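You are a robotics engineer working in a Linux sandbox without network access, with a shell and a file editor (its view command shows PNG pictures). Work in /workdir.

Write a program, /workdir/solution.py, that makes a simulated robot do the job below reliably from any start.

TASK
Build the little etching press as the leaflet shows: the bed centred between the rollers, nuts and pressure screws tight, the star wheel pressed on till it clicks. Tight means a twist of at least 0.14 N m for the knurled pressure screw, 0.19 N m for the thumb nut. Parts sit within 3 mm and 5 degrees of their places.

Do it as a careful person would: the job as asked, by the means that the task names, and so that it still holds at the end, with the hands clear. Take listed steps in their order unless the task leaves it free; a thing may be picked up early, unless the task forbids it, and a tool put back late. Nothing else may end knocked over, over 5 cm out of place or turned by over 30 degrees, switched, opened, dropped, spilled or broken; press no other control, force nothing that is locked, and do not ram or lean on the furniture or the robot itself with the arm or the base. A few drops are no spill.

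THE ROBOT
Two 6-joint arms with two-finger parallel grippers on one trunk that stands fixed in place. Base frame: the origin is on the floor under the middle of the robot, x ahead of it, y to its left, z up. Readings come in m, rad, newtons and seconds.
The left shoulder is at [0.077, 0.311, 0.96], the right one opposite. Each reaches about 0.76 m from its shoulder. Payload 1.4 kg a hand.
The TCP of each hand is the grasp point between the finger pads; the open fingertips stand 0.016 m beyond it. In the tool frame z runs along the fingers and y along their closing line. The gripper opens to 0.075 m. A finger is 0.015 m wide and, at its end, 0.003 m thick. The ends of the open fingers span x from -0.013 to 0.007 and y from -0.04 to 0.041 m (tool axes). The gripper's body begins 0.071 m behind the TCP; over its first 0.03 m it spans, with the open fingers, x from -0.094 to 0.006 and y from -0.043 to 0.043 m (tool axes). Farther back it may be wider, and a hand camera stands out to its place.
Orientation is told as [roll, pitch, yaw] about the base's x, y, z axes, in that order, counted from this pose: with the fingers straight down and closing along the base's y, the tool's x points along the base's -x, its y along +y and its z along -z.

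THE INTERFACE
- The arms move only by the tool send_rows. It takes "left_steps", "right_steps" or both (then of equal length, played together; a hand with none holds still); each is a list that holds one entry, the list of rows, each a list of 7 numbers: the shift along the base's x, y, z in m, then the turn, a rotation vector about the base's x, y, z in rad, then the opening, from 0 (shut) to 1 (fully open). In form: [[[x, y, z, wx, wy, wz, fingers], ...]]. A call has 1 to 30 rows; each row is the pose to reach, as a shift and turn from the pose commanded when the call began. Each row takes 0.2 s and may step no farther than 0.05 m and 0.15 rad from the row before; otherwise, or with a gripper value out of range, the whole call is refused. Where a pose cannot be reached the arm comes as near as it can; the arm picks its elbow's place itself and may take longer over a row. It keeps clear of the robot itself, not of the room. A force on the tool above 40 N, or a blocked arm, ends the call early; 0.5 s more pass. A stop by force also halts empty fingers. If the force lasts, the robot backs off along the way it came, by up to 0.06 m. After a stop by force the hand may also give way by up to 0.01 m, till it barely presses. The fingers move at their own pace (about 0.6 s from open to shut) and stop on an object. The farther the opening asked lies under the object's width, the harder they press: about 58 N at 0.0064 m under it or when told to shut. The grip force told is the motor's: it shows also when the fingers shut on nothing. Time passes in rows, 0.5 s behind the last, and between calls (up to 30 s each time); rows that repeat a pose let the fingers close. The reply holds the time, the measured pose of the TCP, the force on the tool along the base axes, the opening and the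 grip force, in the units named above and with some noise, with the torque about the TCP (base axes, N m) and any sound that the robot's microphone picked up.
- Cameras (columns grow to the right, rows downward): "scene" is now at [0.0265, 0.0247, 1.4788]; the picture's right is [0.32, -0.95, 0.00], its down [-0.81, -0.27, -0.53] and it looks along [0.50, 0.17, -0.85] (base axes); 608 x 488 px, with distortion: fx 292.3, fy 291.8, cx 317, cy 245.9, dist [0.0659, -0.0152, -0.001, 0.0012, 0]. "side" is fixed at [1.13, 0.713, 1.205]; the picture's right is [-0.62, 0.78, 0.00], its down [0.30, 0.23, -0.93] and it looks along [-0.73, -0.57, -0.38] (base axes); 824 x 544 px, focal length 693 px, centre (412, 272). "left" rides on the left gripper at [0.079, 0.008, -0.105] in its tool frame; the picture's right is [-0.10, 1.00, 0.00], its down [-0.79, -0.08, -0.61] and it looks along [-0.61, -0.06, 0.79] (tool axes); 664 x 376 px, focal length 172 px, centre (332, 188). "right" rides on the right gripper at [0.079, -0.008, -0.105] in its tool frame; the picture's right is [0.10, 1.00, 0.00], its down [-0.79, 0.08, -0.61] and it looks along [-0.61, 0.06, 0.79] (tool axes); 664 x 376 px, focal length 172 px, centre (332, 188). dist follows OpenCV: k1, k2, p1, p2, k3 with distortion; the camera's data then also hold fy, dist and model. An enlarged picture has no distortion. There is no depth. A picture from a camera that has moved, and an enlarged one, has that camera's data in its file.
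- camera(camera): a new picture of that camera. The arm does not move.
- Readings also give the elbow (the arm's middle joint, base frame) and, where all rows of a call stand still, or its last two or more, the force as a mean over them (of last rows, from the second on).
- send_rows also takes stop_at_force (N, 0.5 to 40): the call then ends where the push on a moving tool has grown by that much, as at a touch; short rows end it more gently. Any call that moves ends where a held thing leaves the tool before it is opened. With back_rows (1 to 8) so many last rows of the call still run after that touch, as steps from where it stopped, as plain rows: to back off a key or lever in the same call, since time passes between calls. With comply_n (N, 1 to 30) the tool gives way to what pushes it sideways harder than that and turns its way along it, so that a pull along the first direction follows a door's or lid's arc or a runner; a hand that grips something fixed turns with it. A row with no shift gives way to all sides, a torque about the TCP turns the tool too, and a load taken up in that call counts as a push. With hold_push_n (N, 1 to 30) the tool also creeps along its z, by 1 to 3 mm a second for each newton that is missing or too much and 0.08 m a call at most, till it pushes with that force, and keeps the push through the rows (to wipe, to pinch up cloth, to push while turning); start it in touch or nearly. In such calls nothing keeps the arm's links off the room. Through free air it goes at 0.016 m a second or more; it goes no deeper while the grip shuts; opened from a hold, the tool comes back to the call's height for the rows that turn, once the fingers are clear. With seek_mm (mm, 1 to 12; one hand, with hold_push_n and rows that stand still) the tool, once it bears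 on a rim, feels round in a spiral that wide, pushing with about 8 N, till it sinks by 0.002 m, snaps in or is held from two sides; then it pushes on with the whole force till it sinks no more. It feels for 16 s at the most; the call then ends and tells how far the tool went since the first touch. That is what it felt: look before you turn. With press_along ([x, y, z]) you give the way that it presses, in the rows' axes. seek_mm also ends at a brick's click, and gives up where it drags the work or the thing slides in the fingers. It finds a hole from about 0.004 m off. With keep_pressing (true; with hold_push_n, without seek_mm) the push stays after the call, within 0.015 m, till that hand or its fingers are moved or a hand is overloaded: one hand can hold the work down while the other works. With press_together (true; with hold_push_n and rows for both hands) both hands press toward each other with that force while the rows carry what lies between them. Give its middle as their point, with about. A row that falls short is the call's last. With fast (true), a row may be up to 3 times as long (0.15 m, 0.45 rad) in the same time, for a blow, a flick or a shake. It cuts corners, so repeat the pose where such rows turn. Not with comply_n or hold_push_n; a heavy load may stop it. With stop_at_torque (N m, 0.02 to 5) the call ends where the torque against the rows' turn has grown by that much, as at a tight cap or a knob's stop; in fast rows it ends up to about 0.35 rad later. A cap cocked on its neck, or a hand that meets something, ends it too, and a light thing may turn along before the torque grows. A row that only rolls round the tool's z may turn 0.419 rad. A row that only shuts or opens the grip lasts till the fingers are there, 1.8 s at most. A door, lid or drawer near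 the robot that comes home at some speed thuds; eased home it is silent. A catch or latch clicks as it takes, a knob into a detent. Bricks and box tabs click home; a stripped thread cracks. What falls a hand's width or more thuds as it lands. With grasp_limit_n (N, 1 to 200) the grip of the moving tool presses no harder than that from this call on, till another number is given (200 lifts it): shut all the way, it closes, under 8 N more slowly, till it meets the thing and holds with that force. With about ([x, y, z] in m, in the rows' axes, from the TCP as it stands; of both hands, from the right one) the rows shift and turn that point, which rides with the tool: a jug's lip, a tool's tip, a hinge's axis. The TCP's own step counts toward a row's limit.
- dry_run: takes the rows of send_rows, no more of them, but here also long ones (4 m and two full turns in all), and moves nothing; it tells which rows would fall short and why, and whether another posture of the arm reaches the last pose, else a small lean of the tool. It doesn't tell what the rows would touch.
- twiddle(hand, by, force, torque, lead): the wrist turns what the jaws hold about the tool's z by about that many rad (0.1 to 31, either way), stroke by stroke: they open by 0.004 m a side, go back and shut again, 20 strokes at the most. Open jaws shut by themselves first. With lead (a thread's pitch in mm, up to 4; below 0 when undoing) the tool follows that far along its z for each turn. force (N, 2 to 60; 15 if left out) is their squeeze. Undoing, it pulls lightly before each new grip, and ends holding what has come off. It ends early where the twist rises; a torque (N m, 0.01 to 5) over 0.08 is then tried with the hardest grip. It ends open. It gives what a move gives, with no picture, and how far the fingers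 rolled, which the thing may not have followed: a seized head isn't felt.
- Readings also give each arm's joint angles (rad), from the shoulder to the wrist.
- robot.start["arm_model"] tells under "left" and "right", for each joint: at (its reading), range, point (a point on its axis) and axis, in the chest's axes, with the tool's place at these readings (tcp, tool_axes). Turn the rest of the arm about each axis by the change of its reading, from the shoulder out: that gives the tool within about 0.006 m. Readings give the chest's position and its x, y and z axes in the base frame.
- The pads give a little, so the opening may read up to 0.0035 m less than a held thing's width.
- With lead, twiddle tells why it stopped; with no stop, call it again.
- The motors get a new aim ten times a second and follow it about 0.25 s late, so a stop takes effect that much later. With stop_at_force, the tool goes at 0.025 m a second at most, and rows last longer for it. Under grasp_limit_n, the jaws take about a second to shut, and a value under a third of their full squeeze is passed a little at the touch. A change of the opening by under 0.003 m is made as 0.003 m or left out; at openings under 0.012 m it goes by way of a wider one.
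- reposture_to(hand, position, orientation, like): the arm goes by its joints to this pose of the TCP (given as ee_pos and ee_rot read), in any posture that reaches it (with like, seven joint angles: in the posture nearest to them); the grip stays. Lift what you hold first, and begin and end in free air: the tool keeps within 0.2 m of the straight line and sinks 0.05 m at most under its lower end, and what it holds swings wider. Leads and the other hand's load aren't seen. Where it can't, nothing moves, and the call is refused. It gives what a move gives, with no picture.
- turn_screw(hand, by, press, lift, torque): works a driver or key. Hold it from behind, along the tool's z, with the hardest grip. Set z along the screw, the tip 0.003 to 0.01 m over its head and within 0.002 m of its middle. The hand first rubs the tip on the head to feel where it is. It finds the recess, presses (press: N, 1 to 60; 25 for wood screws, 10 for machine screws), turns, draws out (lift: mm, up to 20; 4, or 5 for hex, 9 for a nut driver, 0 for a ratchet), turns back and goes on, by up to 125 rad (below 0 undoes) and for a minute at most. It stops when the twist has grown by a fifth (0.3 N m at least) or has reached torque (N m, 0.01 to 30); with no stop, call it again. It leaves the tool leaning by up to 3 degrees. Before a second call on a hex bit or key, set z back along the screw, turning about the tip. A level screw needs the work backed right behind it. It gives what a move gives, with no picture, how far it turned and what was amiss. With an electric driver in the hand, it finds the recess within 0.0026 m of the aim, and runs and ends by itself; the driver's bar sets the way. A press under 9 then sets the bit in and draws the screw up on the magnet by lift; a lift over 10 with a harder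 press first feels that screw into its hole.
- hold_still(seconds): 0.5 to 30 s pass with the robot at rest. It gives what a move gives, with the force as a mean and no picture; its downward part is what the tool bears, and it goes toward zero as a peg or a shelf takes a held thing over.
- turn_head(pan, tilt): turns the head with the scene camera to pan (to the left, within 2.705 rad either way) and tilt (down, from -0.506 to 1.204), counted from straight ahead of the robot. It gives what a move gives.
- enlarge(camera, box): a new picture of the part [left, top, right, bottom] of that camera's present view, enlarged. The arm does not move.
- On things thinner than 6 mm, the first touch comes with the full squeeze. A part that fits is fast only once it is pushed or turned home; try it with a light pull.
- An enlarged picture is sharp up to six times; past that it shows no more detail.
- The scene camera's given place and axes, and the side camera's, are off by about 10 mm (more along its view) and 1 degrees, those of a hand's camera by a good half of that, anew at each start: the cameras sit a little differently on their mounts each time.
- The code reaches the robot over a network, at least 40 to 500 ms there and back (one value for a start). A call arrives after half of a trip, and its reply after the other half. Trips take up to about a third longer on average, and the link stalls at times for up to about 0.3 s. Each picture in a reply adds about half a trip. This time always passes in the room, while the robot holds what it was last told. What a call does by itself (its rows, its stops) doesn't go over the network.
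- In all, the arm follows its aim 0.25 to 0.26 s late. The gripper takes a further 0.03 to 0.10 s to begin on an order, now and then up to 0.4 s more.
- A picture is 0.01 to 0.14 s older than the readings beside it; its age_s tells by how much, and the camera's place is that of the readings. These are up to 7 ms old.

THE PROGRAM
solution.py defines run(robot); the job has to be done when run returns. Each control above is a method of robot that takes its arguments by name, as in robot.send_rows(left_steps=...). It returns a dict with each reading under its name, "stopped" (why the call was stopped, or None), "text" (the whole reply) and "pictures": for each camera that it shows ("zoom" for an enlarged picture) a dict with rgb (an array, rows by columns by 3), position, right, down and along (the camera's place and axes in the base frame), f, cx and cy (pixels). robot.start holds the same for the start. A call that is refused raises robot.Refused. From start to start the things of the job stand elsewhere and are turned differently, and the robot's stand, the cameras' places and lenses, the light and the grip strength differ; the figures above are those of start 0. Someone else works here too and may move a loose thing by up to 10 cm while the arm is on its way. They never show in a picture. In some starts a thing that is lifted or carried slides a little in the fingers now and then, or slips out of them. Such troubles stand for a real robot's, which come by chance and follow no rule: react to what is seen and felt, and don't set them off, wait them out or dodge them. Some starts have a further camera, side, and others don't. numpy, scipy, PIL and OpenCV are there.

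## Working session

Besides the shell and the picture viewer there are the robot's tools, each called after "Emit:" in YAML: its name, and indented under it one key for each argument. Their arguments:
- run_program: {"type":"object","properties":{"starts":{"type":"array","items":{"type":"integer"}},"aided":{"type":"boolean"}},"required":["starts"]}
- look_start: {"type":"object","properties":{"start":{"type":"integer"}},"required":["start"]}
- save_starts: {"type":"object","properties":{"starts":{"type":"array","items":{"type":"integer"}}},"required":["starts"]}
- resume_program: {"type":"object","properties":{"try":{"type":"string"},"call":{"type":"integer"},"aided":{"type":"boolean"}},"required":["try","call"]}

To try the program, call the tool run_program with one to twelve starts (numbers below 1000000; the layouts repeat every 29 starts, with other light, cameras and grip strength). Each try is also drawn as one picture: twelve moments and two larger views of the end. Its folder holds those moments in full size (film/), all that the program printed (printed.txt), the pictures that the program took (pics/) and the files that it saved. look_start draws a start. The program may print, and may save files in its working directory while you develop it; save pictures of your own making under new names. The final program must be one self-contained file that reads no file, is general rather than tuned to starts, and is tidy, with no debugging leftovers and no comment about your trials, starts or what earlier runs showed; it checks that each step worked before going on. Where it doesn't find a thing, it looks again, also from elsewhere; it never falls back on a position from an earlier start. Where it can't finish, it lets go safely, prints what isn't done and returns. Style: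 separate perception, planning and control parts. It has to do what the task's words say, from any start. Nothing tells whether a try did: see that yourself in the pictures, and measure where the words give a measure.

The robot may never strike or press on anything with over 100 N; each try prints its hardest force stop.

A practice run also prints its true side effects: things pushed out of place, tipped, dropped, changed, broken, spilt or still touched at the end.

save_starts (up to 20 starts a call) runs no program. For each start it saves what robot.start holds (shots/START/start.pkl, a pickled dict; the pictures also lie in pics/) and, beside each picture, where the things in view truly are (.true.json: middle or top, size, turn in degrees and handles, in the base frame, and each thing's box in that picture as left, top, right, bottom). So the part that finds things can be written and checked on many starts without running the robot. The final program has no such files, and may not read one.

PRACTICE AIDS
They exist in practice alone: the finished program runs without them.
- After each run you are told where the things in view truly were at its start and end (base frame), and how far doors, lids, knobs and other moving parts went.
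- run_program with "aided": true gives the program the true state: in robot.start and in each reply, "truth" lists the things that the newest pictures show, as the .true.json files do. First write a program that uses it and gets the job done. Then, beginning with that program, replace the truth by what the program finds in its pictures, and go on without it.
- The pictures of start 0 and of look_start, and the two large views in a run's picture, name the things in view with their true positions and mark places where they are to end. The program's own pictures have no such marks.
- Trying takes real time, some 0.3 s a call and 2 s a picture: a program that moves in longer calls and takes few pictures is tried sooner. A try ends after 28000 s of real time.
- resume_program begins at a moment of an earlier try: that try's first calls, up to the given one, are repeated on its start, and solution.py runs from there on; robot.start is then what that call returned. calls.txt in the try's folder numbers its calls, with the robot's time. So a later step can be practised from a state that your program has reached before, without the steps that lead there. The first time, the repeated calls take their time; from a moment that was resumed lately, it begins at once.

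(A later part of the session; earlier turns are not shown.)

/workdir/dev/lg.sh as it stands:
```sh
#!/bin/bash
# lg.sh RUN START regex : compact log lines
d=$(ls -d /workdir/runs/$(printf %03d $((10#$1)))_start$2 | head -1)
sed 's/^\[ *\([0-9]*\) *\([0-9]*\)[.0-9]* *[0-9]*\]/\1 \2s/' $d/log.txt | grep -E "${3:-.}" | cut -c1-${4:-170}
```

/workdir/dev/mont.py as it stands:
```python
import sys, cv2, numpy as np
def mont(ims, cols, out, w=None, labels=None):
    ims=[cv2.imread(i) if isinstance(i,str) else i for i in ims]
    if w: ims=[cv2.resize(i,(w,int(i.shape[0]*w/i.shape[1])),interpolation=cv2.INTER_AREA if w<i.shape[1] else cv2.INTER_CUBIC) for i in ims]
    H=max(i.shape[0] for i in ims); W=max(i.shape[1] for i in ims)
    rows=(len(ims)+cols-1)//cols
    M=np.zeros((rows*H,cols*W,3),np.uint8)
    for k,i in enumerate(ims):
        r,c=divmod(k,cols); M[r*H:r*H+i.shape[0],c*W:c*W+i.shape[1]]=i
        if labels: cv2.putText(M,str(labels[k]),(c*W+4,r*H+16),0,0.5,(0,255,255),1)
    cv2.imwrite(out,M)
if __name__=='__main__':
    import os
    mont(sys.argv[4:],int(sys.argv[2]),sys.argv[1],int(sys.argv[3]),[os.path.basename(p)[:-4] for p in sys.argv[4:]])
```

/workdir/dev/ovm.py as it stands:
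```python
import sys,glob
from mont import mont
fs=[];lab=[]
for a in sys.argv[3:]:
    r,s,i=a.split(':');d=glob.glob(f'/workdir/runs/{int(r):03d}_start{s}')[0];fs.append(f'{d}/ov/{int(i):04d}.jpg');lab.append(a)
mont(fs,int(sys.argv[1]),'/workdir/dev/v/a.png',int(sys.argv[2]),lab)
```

```bash
cd /workdir; cat src/c_parts.py
```

```text
# ======================================================================================
# The kit and the gripper: shapes for seeing, solids for planning. Sizes are in mm.
# ======================================================================================
def stand_mesh():
    side = [(80, 14.5), (80, 23.5), (66, 33.6), (57.2, 51), (54.1, 79), (54.1, 149.9), (9.4, 149.9), (6.4, 146.9)]
    side += arc(0, 71.3, 6.4, 0, -60, 2)
    plate = prism(side + [(0, 64.9)] + [(-x, z) for x, z in side[::-1]], -7, 7, 0.9)
    window = prism(arc(30, 117.6, 11.1, 0, 180, 5) + arc(30, 71.5, 11.1, 180, 360, 5), -7, 7, 0.9, hole=True)
    stud = lathe([(2.85, 149.9), (2.85, 168.6), (1.9, 170.2)], 12)
    post = lathe([(4.8, 14.5), (4.8, 82.4)], 12)
    half = join(join(plate, window, window.at(mm(-60))).at(mm(0, 59) @ UPRIGHT), stud.at(mm(44, 59)),
                stud.at(mm(-44, 59)), prism(rectangle(6, 46.2, 1.5, 1), 82.4, 88.9).at(mm(84)),
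                post.at(mm(84, 34)), post.at(mm(84, -34)))
    return join(half, half.at(HALF_TURN), prism(rectangle(112, 66, 6.7), 2.5, 14.5, 1.1))


def roller_mesh(end):
    return lathe([(5, -end), (5.8, 0.8 - end), (5.8, -50.1), (7.8, -50.1), (7.8, -45), (18, -45), (18, 45), (7.8, 45),
                  (7.8, 50.1), (5.8, 50.1), (5.8, 65.2), (5, 66)], 28).at(Z_TO_Y)


def bed_mesh():
    handle = prism(rectangle(5, 25, 1.5, 1), 5, 21.7, 1).at(mm(104))
    return join(prism(rectangle(110, 50.5, 3), 0, 5), handle, handle.at(HALF_TURN))


def block_mesh():
    side = [(4.75, 0), (6.05, 1.25), (6.05, 26.75), (4.75, 28)]
    web = prism(side + [(-x, z) for x, z in side[::-1]], -7.5, 7.5).at(UPRIGHT)
    flange = prism(rectangle(13, 2), 3.1, 25, 0.75).at(mm(0, 9.5))
    return join(web, flange, flange.at(HALF_TURN))


def bridge_mesh():
    hole = lathe([(3.42, 0), (3.42, 11.55), (3.87, 12)], 14, hole=True)
    return join(prism(rectangle(55, 10.95, 4), 0, 12, 0.55), hole.at(mm(44)), hole.at(mm(-44)),
                lathe([(9.4, 12), (9.4, 15.5), (8.9, 16)], 20),
                lathe([(4.05, 12), (4.05, 15.55), (4.5, 16)], 16, hole=True)).softened()


def nut_mesh():
    return join(lathe([(7.44, 0), (7.44, 5.05), (12.95, 5.05), (12.95, 14.72), (12.67, 15)], 28),
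                lathe([(3.4, 0), (3.4, 14.6), (3.8, 15)], 14, hole=True)).softened()


def screw_mesh():
    return lathe([(3, 0), (4, 1), (4, 19.4), (7.6, 19.4), (7.6, 22), (4, 22), (4, 38.3), (14.8, 38.3), (14.8, 51)], 28)


def wheel_mesh():
    spoke = join(lathe([(3.5, 12), (3.5, 50.5)], 12).at(Z_TO_X), ball(7.75).at(mm(54.5))).at(mm(0, 0, 7.5))
    return join(lathe([(13, 0.5), (13, 25), (11, 27)], 24), *(spoke.at(m) for m in turns(4)))


def cradle_mesh():
    top = [(70, 14), (50, 14), (38, 2), (26, 14)]
    rail = prism([(70, 0)] + top + [(-x, z) for x, z in top[::-1]] + [(-70, 0)], -5, 5).at(mm(0, 36) @ UPRIGHT)
    return join(rail, rail.at(HALF_TURN), prism(rectangle(10, 31), 0, 6))


def fingers_mesh(width):
    stations = ((-61.5, -90.4, 21.6), (-52.6, -88.4, 20.7), (-46.6, -70.9, 18.9), (-38.6, -52.4, 16),
                (-28.6, -44.2, 12.4), (-18.6, -35.8, 8.7), (-8.6, -27.3, 5.9), (1.4, -18.8, 4.9),
                (11.9, -6.1, 3.6), (13.4, -3.7, 2.6))
    halves = []
    for way in (1, -1):
        rings = []
        for z, back, thickness in stations:
            front, inner = 5.6 + 0.0143 * (13.4 - z), 500 * width - 0.2 + 0.05 * (13.4 - z)
            ring = [(front, inner + thickness), (back, inner + thickness), (back, inner), (front, inner)]
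            rings.append([(x / 1000, way * y / 1000, z / 1000) for x, y in ring[::way]])
        halves.append(loft(rings))
    both = join(*halves)
    low = both.ends[:, :, 2].min(1) > -0.055
    return Mesh(both.corners, both.normals, both.signs, both.ends[low], both.sides[low], both.sharp[low] & False)


def gripper_screen(width):
    return join(fingers_mesh(width), prism(rectangle(50, 45), -140, -62).at(mm(-44))).without_edges()


def turns(count, axis=2):
    return pose(axis_turn(axis, np.arange(count) * 2 * math.pi / count))


def box(x, y, z, radius=0.0, frame=np.eye(4)):
    """A solid from the ranges of its core along x, y, z, grown by radius across z."""
    spans = np.array([x, y, z], float) / 1000
    return frame @ shift(*spans.mean(1)), np.ptp(spans, axis=1) / 2, radius / 1000


def rod(radius, low, high, frame=np.eye(4)):
    return box((0, 0), (0, 0), (low, high), radius, frame)


def both_ways(*solids):
    return [(m @ frame, half, radius) for frame, half, radius in solids for m in turns(2)]


SHOULDER_BEAM = box((-100, 180), (-460, 460), (730, 895))
PINCH, NAIL = np.array([0.001, 0.0, 0.007]), np.array([0.004, 0.0, 0.0145])


def pinches(points, yaws, tilts, by=PINCH):
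    """Tool poses that bring a place between the fingertips to the points (mm) at the angles given (degrees)."""
    yaw, tilt = (a.ravel() * DEG for a in np.meshgrid(yaws, tilts, indexing="ij"))
    axes = rot_z(yaw) @ rot_y(-tilt) @ FINGERS_DOWN
    return np.concatenate([pose(axes, np.array(point) / 1000 - axes @ by) for point in points])


class Rest:
    """A way for a part to lie on the table, with the point spot of it over the place.

    turn: from upright, in degrees. yaws: those worth trying. lift: by what bears it, in mm."""

    def __init__(self, mesh, spot, turn, yaws, lift=0):
        self.turn, self.yaws, self.lift = np.array(turn) * DEG, np.array(yaws) * DEG, lift / 1000
        self.axes = rot(self.turn)
        x, y, z = self.axes @ spot
        self.at = pose(self.axes, (-x, -y, self.lift - (mesh.corners @ self.axes[2]).min()))
        self.height = z + self.at[2, 3]

    def poses(self, place, yaws=None):
        return [flat_pose(*place, yaw) @ self.at for yaw in (self.yaws if yaws is None else yaws)]

    def levelled(self, at):
        """The nearest pose in which the part lies exactly this way."""
        yaw = yaw_of(at[:3, :3] @ self.axes.T) if len(self.yaws) > 1 else 0
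        return pose(rot_z(yaw) @ self.axes, at[:3, 3])


class Kind:
    """What is known of a sort of part.

    patch: the colour, the least and the most area (mm2) and the height (mm) of the patch that gives it away.
    alike: the turns that leave it the same. axis: the one that it is round about.
    grasps: the tool poses that hold it, at the opening width. rests: how it is laid out, and how else it may lie."""

    def __init__(self, name, count, mesh, solids, rests, patch=(None, 0, 0, 0), alike=turns(2), axis=None, grasps=None,
                 width=0):
        self.name, self.count, self.mesh, self.solids, self.patch = name, count, mesh, solids, patch[:3]
        self.alike, self.axis, self.grasps, self.width, self.spot = alike, axis, grasps, width / 1000, patch[3] / 1000 * EZ
        self.rests = [Rest(mesh, self.spot, *rest) for rest in rests]
        self.on_table = next((rest for rest in self.rests if not rest.lift), None)
        corners = mesh.corners.reshape(-1, 3)
        self.bounds = np.array(list(itertools.product(*zip(corners.min(0), corners.max(0)))))
        self.middle = self.bounds.mean(0)
        self.radius = float(np.linalg.norm(corners - self.middle, axis=1).max())

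    def nearest(self, at, near):
        """The pose that looks the same as at and is turned least from near."""
        if self.axis is None or self is WHEEL:
            return at
        spin = rotvec(at[:3, :3].T @ near[:3, :3])[self.axis]
        return at @ pose(axis_turn(self.axis, spin))

    def squared(self, grip):
        """The pose in the tool's frame in which both pads lie flat against the part, if grip is near it."""
        if self.axis is None:
            across, centres = grip[:3, :3] @ self.grasps[0][:3, 1], apply(self.alike @ self.grasps[0], PINCH[None])[:, 0]
        else:
            across, centres = EY - grip[1, self.axis] * grip[:3, self.axis], np.zeros((1, 3))
        turn = turn_onto(across * np.sign(across[1]), EY)
        flat = turned_about(grip, PINCH, turn)
        off = min(apply(flat, centres)[:, 1], key=abs)
        return moved(flat, -off * EY) if norm(turn) < min(0.12, 0.004 / self.radius) and abs(off) < 0.004 else grip


def upright(period=1, step=1, lift=0):
    return (0, 0, 0), range(0, period, step), lift


def tipped(degrees, axis=EY, period=360):
    return degrees * axis, range(0, period, 15)


TILTS, STEEP_TILTS, ALL_ROUND = np.arange(-10, 51, 5), np.arange(-10, 61, 5), np.arange(-180, 180, 7.5)
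ROLLER_GRASPS = pinches([(0, y, 3) for y in range(-16, 17, 4)], (90, -90), np.arange(15, 41, 5))
STAND = Kind("stand", 1, stand_mesh(), both_ways(
    box((-54, 54), (52, 66), (0, 150)), box((-80, 80), (52, 66), (0, 34)), box((78, 90), (-46, 46), (0, 89)),
    rod(5, 150, 172, mm(44, 59)), rod(5, 150, 172, mm(-44, 59))) + [box((-112, 112), (-66, 66), (0, 15))],
    [upright(180, 10, lift=2.5)], ("green", 9000, 50000, 50))
DRIVE_ROLLER = Kind("long drive roller", 1, roller_mesh(90.3), [rod(18, -45, 45, Z_TO_Y), rod(6, -90, 66, Z_TO_Y)],
                    [upright(360, 8, lift=7), upright(360, 8)], ("steel", 500, 3500, 8), turns(48, 1), 1,
                    ROLLER_GRASPS, 36)
PRESSURE_ROLLER = Kind("short pressure roller", 1, roller_mesh(66), [rod(18, -45, 45, Z_TO_Y), rod(6, -66, 66, Z_TO_Y)],
                       [upright(180, 6, lift=7), upright(180, 6)], ("steel", 500, 3500, 8),
                       np.concatenate([turns(48, 1), HALF_TURN @ turns(48, 1)]), 1, ROLLER_GRASPS, 36)
BED = Kind("bed", 1, bed_mesh(), [box((-110, 110), (-50, 50), (0, 5))] + both_ways(box((99, 109), (-25, 25), (0, 22))),
           [upright(180, 6)], ("brown", 7000, 30000, 5), grasps=pinches([(-104, 0, 19)], (90, -90), TILTS), width=10)
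BLOCK = Kind("bearing block", 2, block_mesh(), [box((-13, 13), (-11.5, 11.5), (0, 28))],
             [upright(180, 15), tipped(21.5), tipped(90, period=180), tipped(90, EX, 180)], ("brass", 120, 1600, 14),
             grasps=pinches([(0, 0, 24.5)], (0,), TILTS), width=23)
BRIDGE = Kind("bridge", 2, bridge_mesh(), [box((-51, 51), (-7, 7), (0, 11), 4), rod(9.5, 0, 16)],
              [upright(180, 10), tipped(90, EX), tipped(179, EX, 180)], ("red", 500, 4000, 9),
              grasps=pinches([(x, 0, 11.5) for x in (0, -22, -44)], (0,), TILTS[:-1]), width=22)
NUT = Kind("thumb nut", 4, nut_mesh(), [rod(13, 5, 15), rod(7.6, 0, 5)],
           [upright(), tipped(42.5), tipped(90), tipped(179, period=1)], ("brass", 120, 1600, 10), turns(36), 2,
           pinches([(0, 0, 11)], (0,), STEEP_TILTS), 26)
SCREW = Kind("pressure screw", 2, screw_mesh(), [rod(14.7, 39, 51), rod(4, 0, 39), rod(8, 17, 21)],
             [upright(lift=2), tipped(74), tipped(90), tipped(179, period=1)], ("black", 200, 1400, 45), turns(36), 2,
             pinches([(0, 0, 45)], (0,), np.arange(-10, 76, 5)), 29)
WHEEL = Kind("star wheel", 1, wheel_mesh(), [rod(13, 0, 27)] + both_ways(
    rod(3.5, 0, 50, mm(0, 0, 7.5) @ Z_TO_X), rod(3.5, 0, 50, mm(0, 0, 7.5) @ Z_TO_Y),
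    rod(7.7, 0, 15.5, mm(54.5)), rod(7.7, 0, 15.5, mm(0, 54.5))), [upright(90, 8)], ("green", 250, 1400, 16), turns(36), 2,
    pinches([(0, 0, 24)], (0,), TILTS), 26)
HOLDER = Kind("screw holder", 1, prism(rectangle(52, 22, 3.5, 2), 0, 19.5), [box((-52, 52), (-22, 22), (0, 20))],
              [upright(180, 10)])
CRADLE = Kind("roller cradle", 1, cradle_mesh(),
              both_ways(box((-70, 70), (31, 41), (0, 14))) + [box((-10, 10), (-31, 31), (0, 6))], [upright(180, 10)])
MAKESHIFT_GRASPS = {
    BLOCK: (pinches([(0, 0, 20)], range(0, 180, 10), (0, 15, 30, 40, 45, 50, 55)), 0.048),
    BRIDGE: (np.concatenate([pinches([(0, 0, 12)], range(0, 180, 6), (0, 15, 30, 40, 45, 50, 54), NAIL),
                             pinches([(-48, 0, 3)], range(-24, 25, 8), (30, 40, 45, 50), NAIL)]), 0.04)}
BY_TOP_AND_BOTTOM = UPRIGHT @ pinches([(0, 0, 0)], (0, 180), ALL_ROUND)
FALLEN_GRASPS = {
    BLOCK: (np.concatenate([pinches([(0, 0, 14)], (0, 90), ALL_ROUND), mm(0, 0, 14) @ BY_TOP_AND_BOTTOM]), 0.044),
    BRIDGE: (np.concatenate([pinches([(-22, 0, 4)], (0,), ALL_ROUND), mm(-22, 0, 6) @ BY_TOP_AND_BOTTOM]), 0.036),
    NUT: (pinches([(0, 0, 9)], (0,), ALL_ROUND, (PINCH + NAIL) / 2), 0.042),
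    SCREW: (pinches([(0, 0, 44)], (0,), ALL_ROUND, (PINCH + NAIL) / 2), 0.045)}
PARTS = (DRIVE_ROLLER, PRESSURE_ROLLER, BED, BLOCK, BRIDGE, NUT, SCREW, WHEEL)
```

```bash
cd /workdir/dev; python ovm.py 2 700 53:134:130 53:134:131 53:134:132 53:134:142; cat ../src/h_room.py
```

```text
# ======================================================================================
# Planning: how much room the arm has
# ======================================================================================
def finger_balls():
    """Balls (x, y, z, radius in mm) that fill a finger whose inner face is at y = 0."""
    heights, backs, halves = (-52, -39, -19, 1, 14.4), (-92, -60, -38, -19, -5), (10.5, 8, 4.4, 2.5, 1.6)
    balls = []
    for z in (14.4, 10, 5, -1, -8, -17, -27, -39, -52):
        radius, back = np.interp(z, heights, halves), np.interp(z, heights, backs)
        count = int((7 - back) / max(1.4 * radius, 6.5)) + 1
        balls += [(x, radius + 0.05 * (14 - z), z, radius) for x in np.linspace(back + radius, 7 - radius, count)]
    return np.array(balls) / 1000


FINGER_BALLS = finger_balls()
BODY_BALLS = np.array([(x, y, -77, 11) for x in np.linspace(-81, -6, 6) for y in (-34, 34)]
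                      + [(x, y, -70, 5) for x in (-90, 1) for y in np.linspace(-38, 38, 11)]
                      + [(x, y, -77, 11) for x in (-81, -6) for y in (-17, 0, 17)]
                      + [(-44, 0, z, 34) for z in (-100, -135, -170)] + [(-76, 0, -100, 19)]
                      + [(x, 3, -120, 9) for x in np.linspace(-2, 62, 6)] + [(87, 9, -119, 22)]) / 1000
LINK_BALLS = ((2, np.array([(x, 0, 60, 42) for x in (60, 110, 160, 205, 245)]) / 1000),
              (3, np.array([(0, 0, -37, 42), (50, 0, -74, 36), (75, 0, -74, 36)]) / 1000))
SIGHT_LINE = np.linspace((0.079, 0, -0.105), PINCH, 15)[:10]
STEADY_ELBOW = 1.0


def hand_balls(hand, width):
    one = FINGER_BALLS + [0, width / 2, 0, 0]
    return np.concatenate([one, one * [1, -1, 1, 1], BODY_BALLS * [1, side_of(hand), 1, 1]])


def solid_balls(solids):
    """Balls that roughly fill the solids."""
    balls = []
    for frame, half, grown in solids:
        half = half + [grown, grown, 0]
        radius = max(half.min(), 0.006)
        lines = [np.linspace(-1, 1, int(h / radius) + 1) * (h - radius) if h > radius else [0] for h in half]
        balls += [np.r_[apply(frame, p), radius] for p in itertools.product(*lines)]
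    return np.array(balls)


def placed_solids(kind, at):
    return [(at @ frame, half, grown) for frame, half, grown in kind.solids]


def gaps(points, solid):
    frame, half, grown = solid
    over = np.abs((points - frame[:3, 3]) @ frame[:3, :3]) - half
    across = np.hypot(*np.maximum(over[:, :2], 0).T) + np.minimum(over[:, :2].max(1), 0) - grown
    return np.hypot(np.maximum(across, 0), np.maximum(over[:, 2], 0)) + np.minimum(np.maximum(across, over[:, 2]), 0)


class Room:
    """The table's height and the solids on it."""
    FAR = 0.03

    def __init__(self, table, solids):
        self.table, self.solids = table, solids

    def gap(self, centres, radii):
        """For each set of balls the least gap to a solid, up to FAR."""
        points, radii = centres.reshape(-1, 3), np.broadcast_to(radii, centres.shape[:-1]).ravel()
        least = np.full(len(points), self.FAR)
        low, high = points.min(0) - 0.07, points.max(0) + 0.07
        for solid in self.solids:
            frame, half, grown = solid
            extent = np.abs(frame[:3, :3]) @ (half + [grown, grown, 0])
            if (frame[:3, 3] + extent < low).any() or (frame[:3, 3] - extent > high).any():
                continue
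            near = np.flatnonzero(points[:, 2] - radii < frame[2, 3] + extent[2] + self.FAR)
            least[near] = np.minimum(least[near], gaps(points[near], solid) - radii[near])
        return least.reshape(centres.shape[:-1]).min(-1)

    def blinds(self, tools):
        """For each tool pose, whether something tall stands between the hand's camera and its fingertips."""
        return self.gap(np.maximum(apply(tools, SIGHT_LINE), [-np.inf, -np.inf, self.table + 0.07]), 0.006) < 0

    def clearance(self, chain, q, balls):
        """For each posture the gap of the arm, with these balls on its tool, to the solids and to the table."""
        links = chain.links(q)
        groups = [(links[-1], balls)] + [(links[k], some) for k, some in LINK_BALLS]
        centres = np.concatenate([apply(m, some[:, :3]) for m, some in groups], -2)
        radii = np.concatenate([some[:, 3] for _, some in groups])
        return self.gap(centres, radii), (centres[..., 2] - radii).min(-1) - self.table

    def ease(self, chain, tools, width, way, ample=0.005):
        """From 0 (impossible) to 1: how freely the hand gets to each tool pose by the shift way, backwards."""
        flat, balls = tools.reshape(-1, 4, 4), hand_balls(chain.hand, width)
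        ends = [chain.joints(moved(flat, way * share)) for share in (0, 1)]
        result = np.clip(np.min([np.minimum(chain.margin(q) / 0.25, (q[:, 2] - JOINT_LOW[2]) / STEADY_ELBOW)
                                 for q in ends], 0), 0, 1) ** 0.5
        for share in np.linspace(0, 1, int(norm(way) / 0.008) + 2):
            left = np.flatnonzero(result > 0)
            if len(left):
                beside, under = self.clearance(chain, chain.joints(moved(flat[left], way * share)), balls)
                result[left] = np.minimum(result[left], np.clip(beside / ample, 0, 1) * (under > -0.001))
        return result.reshape(tools.shape[:-2])

    def route(self, chain, start, goal, balls, climbs=(0,)):
        """Postures from start to goal, over the things on the table, with the climb spread over a share of the way."""
        best = None
        for height, share in itertools.product(self.table + np.array([0, 0.08, 0.14, 0.2, 0.24, 0.28, 0.32]), climbs):
            crest = raised(chain, start + share * (goal - start), height)
            path = densified(chain, [start, crest, raised(chain, goal, height), goal], 0.008)
            gap = np.minimum(*self.clearance(chain, path, balls))
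            run = np.arange(len(path)) * 0.008
            wanted = np.minimum(0.022, np.minimum(gap[0] + 0.25 * run, gap[-1] + 0.25 * run[::-1])) - 0.002
            spare = (gap - wanted).min()
            if best is None or spare > best[0] + 0.001:
                best = spare, path
            if spare >= 0:
                break
        return best[1]


def raised(chain, q, height):
    """The posture with the tool lifted to a height, drawn in and leaning outward as far as that takes."""
    tool = chain.tool(q)
    if tool[2, 3] >= height:
        return q
    outward = rot_z(chain.bearing(tool[:3, 3]))
    lean, back = (a.ravel() for a in np.meshgrid(np.arange(5) * 0.12, np.arange(25) * 0.01))
    places = np.r_[tool[:2, 3], height] - back[:, None] * outward[:, 0]
    postures = chain.joints(pose(outward @ rot_y(-lean) @ outward.T @ tool[:3, :3], places))
    return postures[np.argmin(back + 0.15 * lean + 10 * np.maximum(0.08 - chain.margin(postures), 0))]


def path_lengths(chain, path):
    """The length run up to each posture; a turn of the tool by 3 rad counts as 1 m."""
    tools = chain.tool(path)
    distance, angle = apart(tools[:-1], tools[1:])
    return np.r_[0, np.cumsum(np.maximum(distance, angle / 3) + 1e-9)]


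def resampled(path, run, marks):
    return np.stack([np.interp(marks, run, joint) for joint in np.transpose(path)], -1)


def densified(chain, postures, step):
    """Evenly spaced postures on the straight lines, in joint space, through those given."""
    fine = resampled(postures, np.arange(len(postures)), np.linspace(0, len(postures) - 1, 20 * len(postures) - 19))
    run = path_lengths(chain, fine)
    return resampled(fine, run, np.linspace(0, run[-1], int(run[-1] / step) + 2))
```

View /workdir/dev/v/a.png

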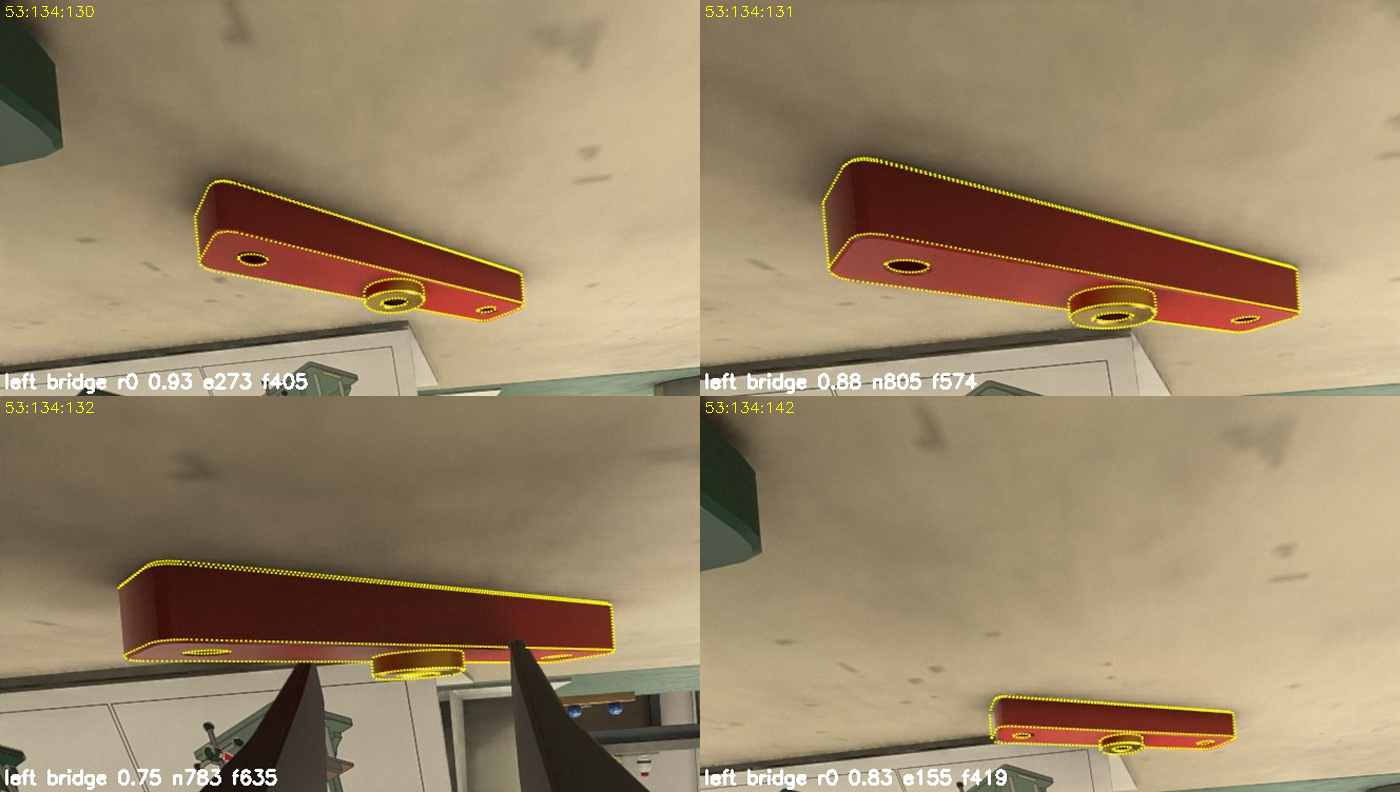

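```bash
cd /workdir/runs; for d in 0[3-5]*_start*; do [ -f $d/log.txt ] && awk -v d=$d '/TRANSFER bridge.*makeshift/{t=$0;f=1} f&&/ take 0.000/{k=$0} f&&/ width /{sub(/.*\] width/,"",$0); sub(/.*makeshift/,"",t); sub(/.*take 0.000/,"",k); print d, t, $1, k; f=0} /MISHAP/{if(f){print d, "   ", $0; f=0}}' $d/log.txt; done | cut -c1-150
```

```text
030_start0  [0.54, 0.4] tilt 50.000 0.017  [-3.2, -0.9, 1.2, -14.0, -11.6, 5.0] [-1.3, -0.5, 2.1]
030_start17  [0.58, 0.44] tilt 50.000 0.017  [-3.4, 0.5, -0.0, 3.9, -14.4, -6.6] [-0.7, -0.6, 1.9]
035_start0  [0.54, 0.4] tilt 50.000 0.017  [-3.2, -0.3, -0.2, -28.4, 4.0, 10.3] [-1.2, -0.5, 1.0]
035_start17  [0.56, 0.44] tilt 50.000 0.017  [-3.4, 0.3, 0.0, 2.9, -4.0, -4.3] [3.1, 1.4, 0.1]
039_start0  [0.54, 0.36] tilt 50.000 0.017  [-3.1, -0.4, 0.4, -21.7, 0.3, 7.8] [0.5, -0.3, 1.2]
039_start13  [0.6, 0.28] tilt 50.000 0.018  [-3.3, 0.0, -0.0, 18.8, -12.9, -3.6] [0.3, 0.4, 1.2]
039_start17  [0.56, 0.44] tilt 50.000 0.017  [-1.4, 0.9, -1.4, 3.7, 4.5, -1.3] [-1.8, 0.0, 0.2]
039_start17  [0.44, 0.14] tilt 50.000 0.021  [-1.4, -0.2, 0.6, 7.2, 7.7, 1.4] [-1.3, 0.4, 0.9]
039_start9  [0.62, 0.42] tilt 50.000 0.021  [-1.8, -0.4, 1.6, -7.4, -6.0, 4.3] [2.0, 0.2, -1.2]
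041_start21  [0.38, 0.06] tilt 54.000 0.017  [-2.2, -1.0, -1.2, -3.7, -0.8, 1.9] [0.7, 0.2, 0.3]
041_start5  [0.36, 0.2] tilt 50.000 0.017  [-0.6, 0.6, 0.5, 0.2, 2.9, 0.5] [0.7, -0.4, 0.3]
042_start13  [0.6, 0.28] tilt 54.000 0.018  [-3.6, -0.5, -0.3, 7.1, -10.7, -3.1] [-0.2, 0.0, 1.7]
042_start2  [0.58, 0.32] tilt 40.000 0.017  [-2.5, 0.9, -1.3, -15.3, -3.1, 7.1] [-0.4, 0.6, 0.5]
042_start23  [0.54, 0.4] tilt 54.000 0.018  [-3.1, -0.5, -0.0, -9.1, -11.3, -3.8] [-0.4, -0.5, 0.9]
044_start13  [0.6, 0.28] tilt 54.000 0.018  [-3.1, -0.4, -0.9, 0.6, -4.8, 1.6] [0.1, 1.0, 1.6]
044_start4  [0.5, 0.26] tilt 54.000 0.017  [-3.1, 0.9, -0.6, -10.9, -9.0, 2.5] [0.5, -0.3, 0.4]
044_start4  [0.58, 0.42] tilt 45.000 0.017  [-3.5, -1.5, -0.6, -5.2, -7.4, 2.6] [1.2, -0.1, 0.8]
044_start5  [0.36, 0.18] tilt 50.000 0.017  [-0.4, 0.1, -0.8, -3.2, 5.9, -1.1] [2.2, 0.6, 0.0]
046_start10  [0.54, 0.16] tilt 50.000 0.017  [-3.9, -1.2, 0.2, -0.7, -12.5, -1.9] [-0.7, 0.9, 1.5]
046_start11  [0.58, 0.3] tilt 45.000 0.017  [-3.4, -0.2, -0.7, -2.1, -15.9, -0.4] [2.0, -0.9, 0.5]
046_start11  [0.52, 0.32] tilt 54.000 0.017  [-2.6, -0.7, -0.8, -8.2, 2.7, 5.6] [-2.7, 0.2, 0.1]
046_start14  [0.56, 0.18] tilt 40.000 0.018  [-3.5, -2.0, -0.4, -8.0, -15.4, 6.1] [0.9, -0.3, 2.1]
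046_start14  [0.36, 0.16] tilt 54.000 0.017  [-3.1, 0.2, -0.7, -7.5, -1.3, 5.7] [-1.1, -0.9, 1.5]
046_start20  [0.38, 0.56] tilt 50.000 0.017  [-2.7, -0.5, -1.2, -3.6, 4.3, 0.5] [0.4, 0.3, 2.2]
047_start16  [0.6, 0.26] tilt 45.000 0.017  [-2.5, -0.6, -0.9, 0.7, -5.8, 5.1] [-1.9, -0.1, 1.1]
047_start18  [0.56, 0.36] tilt 54.000 0.018  [-0.4, -0.0, 0.9, 2.4, -2.6, -5.7] [-1.8, -0.1, 0.4]
047_start18  [0.36, 0.15] tilt 157.500 0.021  [0.6, 0.3, 0.5, 2.3, -2.2, 0.3] [-3.6, -1.0, 3.9]
047_start18  [0.34, 0.39] tilt 127.500 0.021  [-0.3, -0.1, -0.0, -3.8, -0.0, -2.3] [0.3, -0.2, 0.0]
047_start18     [ 772 1630.1 1231] MISHAP the bridge is not where it was
047_start24  [0.5, 0.26] tilt 90.000 0.012  [0.1, -0.4, -0.3, -7.5, 3.5, -2.1] [0.7, -0.3, -0.1]
047_start24  [0.4, 0.18] tilt 90.000 0.015  [-0.1, -0.3, -0.5, -1.4, -8.0, -8.0] [-1.1, 0.4, 0.3]
047_start24  [0.5, 0.26] tilt 90.000 0.012  [-0.3, -0.1, -0.3, 0.1, 2.5, -5.2] [-1.0, 0.3, 1.4]
047_start24  [0.32, 0.18] tilt 0.000 0.021  [-0.2, -0.3, -0.1, 3.7, -3.1, 4.6] [0.0, -0.4, -0.6]
047_start24  [0.39, 0.18] tilt 165.000 0.021  [0.3, 0.3, -0.7, -0.8, -0.5, -0.0] [0.1, -0.4, 0.4]
047_start24  [0.39, 0.18] tilt 165.000 0.021  [-0.2, 0.9, -0.2, 0.3, 0.7, -3.8] [-0.9, 1.0, 1.6]
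047_start25  [0.64, 0.22] tilt 54.000 0.017  [-3.1, 0.2, 0.5, -0.4, -12.3, -0.6] [-0.9, 0.3, 1.6]
048_start28  [0.46, 0.36] tilt 50.000 0.018  [-3.0, -0.3, -0.6, -6.5, -3.4, 8.1] [-0.2, 1.0, 1.3]
048_start45  [0.62, 0.24] tilt 45.000 0.017  [-2.8, -0.2, -0.9, -4.7, -5.4, 3.3] [0.0, 0.2, -0.1]
048_start47  [0.64, 0.32] tilt 54.000 0.000  [-0.5, -0.1, -0.5, -6.2, -2.7, -5.1] [-0.3, -0.6, 0.4]
048_start47  [0.64, 0.32] tilt 54.000 0.018  [-0.8, 0.1, -0.2, -3.3, -1.9, -3.1] [0.9, -0.1, 1.0]
048_start48  [0.56, 0.3] tilt 40.000 0.018  [-2.7, 1.5, -0.2, -4.5, -22.5, 4.9] [0.4, -1.2, 0.3]
048_start54  [0.58, 0.24] tilt 54.000 0.017  [-3.3, 0.2, -0.5, 6.4, -8.5, 0.6] [-0.1, 0.3, 1.4]
050_start116  [0.54, 0.4] tilt 50.000 0.017  [-3.0, -0.7, -0.6, 0.2, -4.1, 6.7] [0.1, 0.8, 1.0]
050_start121  [0.36, 0.18] tilt 50.000 0.017  [0.0, 0.7, -0.2, 0.5, 3.1, -3.5] [-0.3, -0.3, -0.1]
052_start118  [0.56, 0.34] tilt 40.000 0.018  [-1.6, 0.6, -1.0, -10.0, -1.7, 1.5] [0.5, 0.2, 1.6]
052_start120  [0.36, 0.16] tilt 54.000 0.017  [-3.7, -0.5, -0.9, 2.5, -5.9, 7.7] [0.8, 0.3, 0.3]
052_start125  [0.64, 0.4] tilt 50.000 0.021  [0.4, 0.6, -0.6, -0.8, -1.7, -1.4] [-1.6, -0.5, -0.4]
052_start126  [0.54, 0.18] tilt 50.000 0.016  [-2.5, -0.9, -0.8, 0.7, -2.3, -4.9] [-1.0, 0.1, -0.2]
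052_start127  [0.54, 0.3] tilt 45.000 0.017  [-3.4, 0.0, -0.6, 1.6, -21.6, 5.4] [1.1, 1.0, 1.4]
052_start127  [0.54, 0.3] tilt 54.000 0.017  [-3.1, -0.6, -0.5, -4.1, -12.3, -0.1] [0.3, 0.1, 0.5]
052_start129  [0.58, 0.34] tilt 54.000 0.018  [-2.8, -0.4, -0.4, -3.1, -11.5, -5.2] [0.7, -0.6, 1.5]
052_start130  [0.58, 0.2] tilt 40.000 0.018  [-3.9, -0.4, 0.1, -3.1, -4.2, 1.8] [1.0, -0.8, 0.7]
052_start130  [0.42, 0.12] tilt 54.000 0.017  [-3.2, 0.4, -0.1, -3.9, -1.3, 3.0] [-1.6, -0.1, 0.2]
052_start132  [0.64, 0.26] tilt 45.000 0.000  [-0.6, -0.2, 0.0, -7.5, 4.7, 3.9] [0.5, 0.2, -0.6]
052_start132  [0.64, 0.32] tilt 54.000 0.017  [-4.6, 0.2, -0.4, -6.9, -21.6, -3.3] [2.2, -0.3, 1.4]
052_start133  [0.6, 0.44] tilt 54.000 0.018  [-3.3, 0.6, 0.6, -0.4, -16.8, -4.3] [0.3, -0.2, 1.3]
052_start133  [0.44, 0.16] tilt 50.000 0.021  [0.6, 0.6, -0.1, -3.0, -5.3, 0.3] [-3.1, -0.5, 2.8]
052_start133  [0.44, 0.12] tilt 40.000 0.018  [-1.3, 0.6, -1.1, -2.1, -1.0, -0.9] [-2.7, 1.5, 2.4]
053_start134  [0.64, 0.32] tilt 54.000 0.000  [-0.6, -0.2, -0.6, -13.4, 1.8, -0.4] [-0.9, 0.6, 0.1]
053_start134     [ 312  445.7  514] MISHAP the bridge does not lie as it seemed to 
053_start135  [0.56, 0.3] tilt 40.000 0.018  [-1.1, -0.3, -0.2, -4.2, -1.7, 8.5] [-0.8, -0.7, 1.2]
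053_start136  [0.48, 0.48] tilt 50.000 0.017  [-2.8, -0.4, -0.8, -3.7, -1.7, 7.7] [-1.0, 0.0, 0.3]
053_start137  [0.4, -0.12] tilt 54.000 0.017  [-2.7, -0.4, -0.9, -5.9, -4.9, 3.1] [1.0, -0.4, 0.8]
053_start141  [0.58, 0.24] tilt 54.000 0.017  [-3.6, -0.0, -0.1, 17.7, -9.0, -2.6] [-0.5, -0.5, 1.5]
053_start144  [0.52, 0.32] tilt 50.000 0.018  [-2.6, 0.7, -1.0, 1.7, -12.0, -0.9] [-1.1, 0.3, 1.1]
053_start145  [0.54, 0.34] tilt 50.000 0.017  [-3.3, -0.6, -0.3, -19.6, 3.0, 7.9] [-0.7, 0.3, 1.6]
```

```bash
cd /workdir; dev/lg.sh 53 137 . 170 | grep -v "^[0-9]* [0-9]*s track" | tail -32; echo; dev/lg.sh 53 139 "TRANSFER|MISHAP|DONE|HEMMED|width|lifted|righting|slide|take" 150 | tail -32
```

```text
354 627s width 0.021 [-0.6, -0.1, 0.0]
355 629s lifted [3.3, 0.2, 0.5, -3.8, 11.0, 3.7] [1.4, -0.8, -2.5] [0.0, 0.03, -0.01] [1.79, 4.22, -2.06, 10.27, 1.15, 0.77]
356 629s close 142 left bridge 0.85 n422 f512 [0.5, -0.2, 0.7, 3.1, -18.1, -3.1]
356 629s bring ease 1.010
359 635s close 144 left bridge 0.83 n295 f366 [0.1, -0.1, -0.0, 3.6, -1.0, 2.1]
359 635s close 145 left  0.81 n405 f366 [0.2, -0.2, -0.2, -0.9, -0.4, -0.1]
359 635s line [-3.4, -3.5, 5.2, 3.2, 9.7, -1.8]
362 641s   -> [-0.0, -0.1, -1.1, -7.5, -0.6, 7.2]
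363 641s close 146 left bridge 0.81 n304 f377 [-0.2, -0.1, 0.1, 3.3, 0.2, 1.8]
363 641s close 147 left  0.74 n361 f377 [0.6, -0.5, 0.5, -3.8, -0.4, -0.6]
363 641s line [-0.8, -0.1, -1.3, -4.1, -0.1, 7.4]
366 647s   -> [0.3, -0.2, -0.9, -1.0, -5.0, -0.2]
367 649s dip [0.1, 0.3, 18.5, 1.8, 3.0, -1.5] [-3.8, 1.4, 1.2]
368 651s coax 0 6.838 [1.2, 0.4, -0.5]
369 654s lower 0.003 [-0.4, 0.0, 3.5, 3.4, 1.1, -2.3] [3.2, -1.4, -0.3]
370 656s press 0 [-0.6, -0.1, 0.1, 1.1, 3.1, -2.1] [-3.0, 0.9, 1.1]
375 661s close 149 left bridge 0.88 n337 f373 [0.2, 0.1, 0.1, -5.8, -3.0, 0.6]
375 661s seated [0.2, 0.1, 0.1, -5.8, -3.0, 0.6]
375 661s DONE bridge [0.0, 59.0]
375 661s SNAPSHOT 6 call 375
375 661s MISHAP no hand can bring a bridge to its place 
375 661s SNAPSHOT mishap375 call 375
383 673s lying 151 scene screw holder r0 0.95 e91 f1366 [699.5, -308.7, 738.6] -88.1
383 673s MISHAP no hand can bring a bridge to its place 
383 673s SNAPSHOT mishap383 call 383
388 673s lying 153 scene screw holder r0 0.95 e92 f1366 [699.5, -308.6, 738.6] -88.1
388 673s MISHAP no hand can bring a bridge to its place 
388 673s SNAPSHOT mishap388 call 388
393 673s lying 155 scene screw holder r0 0.95 e90 f1364 [699.6, -308.6, 738.5] -88.1
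393 673s MISHAP no hand can bring a bridge to its place 
393 673s SNAPSHOT mishap393 call 393
393 673s ABORT

456 737s take 0.000 [0.7, -0.1, 1.0, 8.9, -4.8, 1.4] [-0.1, 0.0, -0.2]
457 739s width 0.025 [1.1, 0.7, 0.4]
458 741s lifted [-2.7, 0.2, 0.5, -1.8, -7.1, 1.0] [1.6, -0.8, -1.6] [0.01, 0.02, -0.02] [-0.9, 4.38, -7.43, -4.21, -0.51, 0.11]
466 753s righting 50
466 753s TRANSFER bearing block right 0.990 makeshift [0.45, -0.22] tilt 90.000
469 763s take 0.022 [1.2, -0.9, -0.6, 1.7, 2.0, -0.5] [-0.6, -0.5, 1.6]
474 769s take 0.000 [0.7, -0.2, 0.2, 1.8, -4.0, 5.3] [0.7, -0.6, -0.1]
476 771s take 0.000 [0.4, -0.1, 1.1, 1.8, -5.0, 6.9] [1.0, 0.3, -0.3]
477 773s width 0.025 [1.0, 1.0, 0.0]
478 775s lifted [-0.7, 0.3, 1.3, -0.0, 2.0, 0.0] [0.5, -0.5, -2.3] [0.02, 0.0, 0.0] [0.18, 7.39, -8.07, 2.65, -0.4, 0.18]
486 787s righting 50
486 787s TRANSFER bearing block right 0.997 makeshift [0.45, -0.22] tilt 90.000
489 797s take 0.022 [-0.0, -0.2, -0.1, -2.2, -1.1, -2.8] [-0.7, -0.1, 0.8]
491 799s take 0.000 [-0.1, -0.5, -0.8, 3.7, 0.1, 1.7] [-0.2, 0.1, 0.4]
492 799s take 0.000 [-0.3, 0.4, -0.6, 3.7, 0.1, 3.1] [-0.2, 0.1, 0.4]
493 801s width 0.025 [0.1, 0.1, -0.1]
494 804s lifted [-1.8, 1.0, 0.0, 0.1, -2.0, -1.0] [1.8, -0.7, -2.4] [0.05, -0.03, -0.03] [1.62, 6.53, -12.64, 4.15, 0.41, 0.63]
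502 815s righting 50
502 815s TRANSFER bearing block right 0.999 makeshift [0.45, -0.22] tilt 90.000
505 825s take 0.022 [1.7, -2.5, 1.8, 1.7, 4.0, 1.2] [-0.8, 1.2, 0.8]
508 829s take 0.000 [0.2, 0.8, -0.2, 11.8, -2.8, -4.3] [0.7, 0.9, -0.9]
513 835s take 0.000 [-1.4, 0.9, -1.2, -2.1, -7.1, 3.7] [-0.9, 1.3, -0.6]
514 836s width 0.025 [-1.3, 0.4, -0.1]
515 839s lifted [-1.1, 0.7, 0.6, -0.9, -3.0, -0.0] [0.3, 0.4, -1.7] [-0.02, 0.0, 0.02] [0.89, 2.66, -2.99, -2.82, -0.35, 0.89]
523 850s righting 50
523 850s TRANSFER bearing block right 0.999 makeshift [0.45, -0.22] tilt 90.000
526 860s take 0.022 [-0.8, -1.0, -0.0, 0.9, -3.0, 0.0] [-0.8, -0.3, 0.4]
532 868s take 0.000 [1.0, 0.1, 0.8, 1.7, 4.1, -3.0] [-1.9, -0.1, -1.1]
535 871s take 0.000 [-0.2, 0.3, -0.8, 1.9, 0.1, -6.0] [-0.8, 0.7, 1.0]
536 873s width 0.025 [1.1, -0.4, 1.6]
537 875s lifted [0.2, -0.2, 3.6, -2.0, 0.9, 2.0] [-0.2, -0.1, -1.5] [0.01, -0.02, -0.04] [-1.13, 4.83, 6.18, -10.43, -2.15, 0.88]
545 887s MISHAP no hand can bring a bearing block to its place 
```

```bash
cd /workdir; dev/lg.sh 53 137 . 170 | grep -v "^[0-9]* [0-9]*s track" | awk '$1>=44 && $1<=135' | grep -v " lying .* 0\.[0-6]" | head -70
```

```text
53 86s lying 27 scene bed r0 0.81 e262 f1358 [543.7, 190.2, 741.3] 4.4
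53 86s ADDED bed [543.7, 190.2, 741.25] [0.0, 0.0, 0.0] 0.814
54 86s lying 28 scene long drive roller r0 0.71 e66 f1359 [544.5, 336.3, 763.3] -15.6
54 86s lying 29 scene short pressure roller r0 0.82 e87 f1359 [544.6, 336.3, 763.2] 164.3
54 86s lying 30 scene long drive roller r0 0.73 e71 f1359 [545.0, 336.6, 762.5] 164.3
54 86s lying 31 scene long drive roller r0 0.71 e67 f1359 [544.9, 336.5, 762.7] -15.6
54 86s lying 32 scene short pressure roller r0 0.84 e90 f1359 [545.1, 336.7, 762.5] 164.4
54 86s lying 33 scene short pressure roller r0 0.82 e86 f1359 [545.1, 336.7, 762.5] -15.6
54 86s which [71, 67, 90, 86]
54 86s ADDED short pressure roller [545.07, 336.67, 762.5] [0.0, 0.0, 0.0] 0.836
55 86s lying 34 scene bridge r0 0.89 e87 f1363 [535.9, 516.9, 739.7] 44.7
55 86s ADDED bridge [535.95, 516.86, 739.67] [0.0, 0.0, 0.0] 0.887
56 86s lying 35 scene long drive roller r0 0.79 e89 f1356 [471.7, 357.4, 762.8] -15.8
56 86s lying 36 scene short pressure roller r0 0.75 e72 f1356 [471.6, 357.2, 762.9] 164.3
56 86s lying 37 scene long drive roller r0 0.79 e89 f1356 [472.4, 358.0, 761.7] -15.8
56 86s lying 39 scene short pressure roller r0 0.74 e71 f1356 [472.2, 357.8, 762.0] -15.7
56 86s lying 40 scene short pressure roller r0 0.74 e71 f1356 [472.2, 357.5, 761.9] 164.6
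56 86s which [89, 52, 71, 71]
56 86s ADDED long drive roller [472.39, 357.96, 761.74] [0.0, 0.0, 0.0] 0.787
57 86s lying 41 scene bearing block r0 0.72 e62 f1358 [395.4, 137.3, 738.1] 127.6
57 86s ADDED bearing block [395.4, 137.31, 738.12] [0.0, 0.0, 0.0] 0.723
58 86s lying 43 scene star wheel r0 0.81 e103 f1359 [645.2, -142.5, 737.4] 64.5
58 86s ADDED star wheel [645.17, -142.46, 737.38] [0.0, 0.0, 0.0] 0.813
59 86s lying 44 scene bearing block r0 0.81 e81 f1367 [497.4, -409.2, 739.0] 155.0
59 86s ADDED bearing block [497.43, -409.2, 739.04] [0.0, 0.0, 0.0] 0.813
60 86s lying 46 scene bridge r0 0.88 e70 f1363 [729.5, 65.7, 738.9] 80.5
60 86s ADDED bridge [729.55, 65.65, 738.89] [0.0, 0.0, 0.0] 0.882
61 86s ADDED thumb nut [397.49, -206.89, 738.45] [0.0, 0.0, 0.0] 0.893
62 86s ADDED pressure screw [698.71, -338.64, 740.99] [0.0, 0.0, 0.0] 0.757
63 86s ADDED thumb nut [415.94, -353.15, 737.3] [0.0, 0.0, 0.0] 0.892
64 86s ADDED pressure screw [696.3, -278.61, 741.16] [0.0, 0.0, 0.0] 0.786
65 86s ADDED thumb nut [446.41, -224.25, 738.56] [0.0, 0.0, 0.0] 0.891
66 86s ADDED thumb nut [486.27, -360.77, 737.85] [0.0, 0.0, 0.0] 0.904
67 86s lying 57 scene screw holder r0 0.96 e92 f1364 [699.1, -309.1, 738.6] -88.2
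68 86s lying 58 scene roller cradle r0 0.81 e97 f1356 [507.3, 346.8, 737.7] 164.5
68 86s stand err [2.3, 0.9, -1.0, 0.0, 0.0, -3.4]
68 86s   long drive roller [-0.2, 0.9, -2.3] 0.4
68 86s   short pressure roller [-0.1, 0.5, -1.5] 0.6
68 86s   bed [-2.0, -0.9, 2.2] 0.6
68 86s   bearing block [1.8, 0.5, 0.0] 0.2
68 86s   bridge [-2.9, -1.3, 0.6] -0.1
68 86s   bearing block [-1.1, -1.3, -0.9] 0.8
68 86s   bridge [-0.7, 1.2, -0.1] 0.7
68 86s   pressure screw [-0.8, 1.8, 0.1] 0.2
68 86s   thumb nut [1.1, -0.5, -0.6] -37.8
68 86s   thumb nut [1.1, -0.7, -0.5] -6.8
68 86s   pressure screw [-0.2, 1.8, -0.0] 0.2
68 86s   thumb nut [2.1, -0.7, -1.7] 61.2
68 86s   thumb nut [2.5, -0.1, -1.2] 39.2
68 86s   star wheel [1.6, -0.2, -1.6] 0.7
68 86s   roller cradle [-2.0, 0.5, -1.3] 0.7
68 86s   screw holder [1.1, 1.3, -0.5] 0.1
68 86s SNAPSHOT room call 68
68 86s HEMMED bridge [0.73, 0.07]
72 121s brace [-0.9, 68.3, 49.0] [-3.0, 5.7, 2.6] [0.23, -0.96, -0.17]
73 123s slide 6.500 [-1.2, 67.0, 49.4] [-3.7, 9.8, 1.7]
74 125s slide 8.000 [-1.3, 66.6, 49.5] [-5.6, 11.7, 2.6]
75 127s slide 9.500 [-1.5, 66.2, 49.8] [-4.3, 12.7, 2.3]
76 128s slide 11.000 [-1.6, 65.7, 49.9] [-5.3, 14.2, 2.2]
77 130s slide 12.500 [-1.9, 64.9, 50.2] [-5.4, 15.3, 3.1]
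78 132s slide 14.000 [-2.0, 64.5, 50.3] [-4.2, 16.9, 2.9]
79 134s slide 14.000 [-2.6, 56.9, 51.6] [-1.3, 12.9, 1.2]
80 135s slide 15.500 [-2.9, 54.9, 51.4] [-4.8, 16.6, 3.6]
81 137s slide 14.500 [-4.3, 42.5, 53.8] [-2.0, 14.4, 2.6]
82 139s slide 13.500 [-5.6, 30.2, 54.8] [-1.9, 13.6, 1.3]
83 141s slide 13.500 [-4.9, 22.9, 54.5] [-2.5, 13.5, 1.7]
84 142s slide 12.500 [-4.4, 14.4, 55.5] [-2.7, 13.3, 2.5]
93 155s lying 60 scene screw holder r0 0.96 e92 f1364 [699.1, -309.1, 738.6] -88.2
94 155s lying 61 scene roller cradle r0 0.82 e101 f1356 [507.3, 346.8, 737.7] 164.5
94 155s slid -0.050 [0.3, -51.0, 0.0, 0.0, 0.0, 7.4]
```

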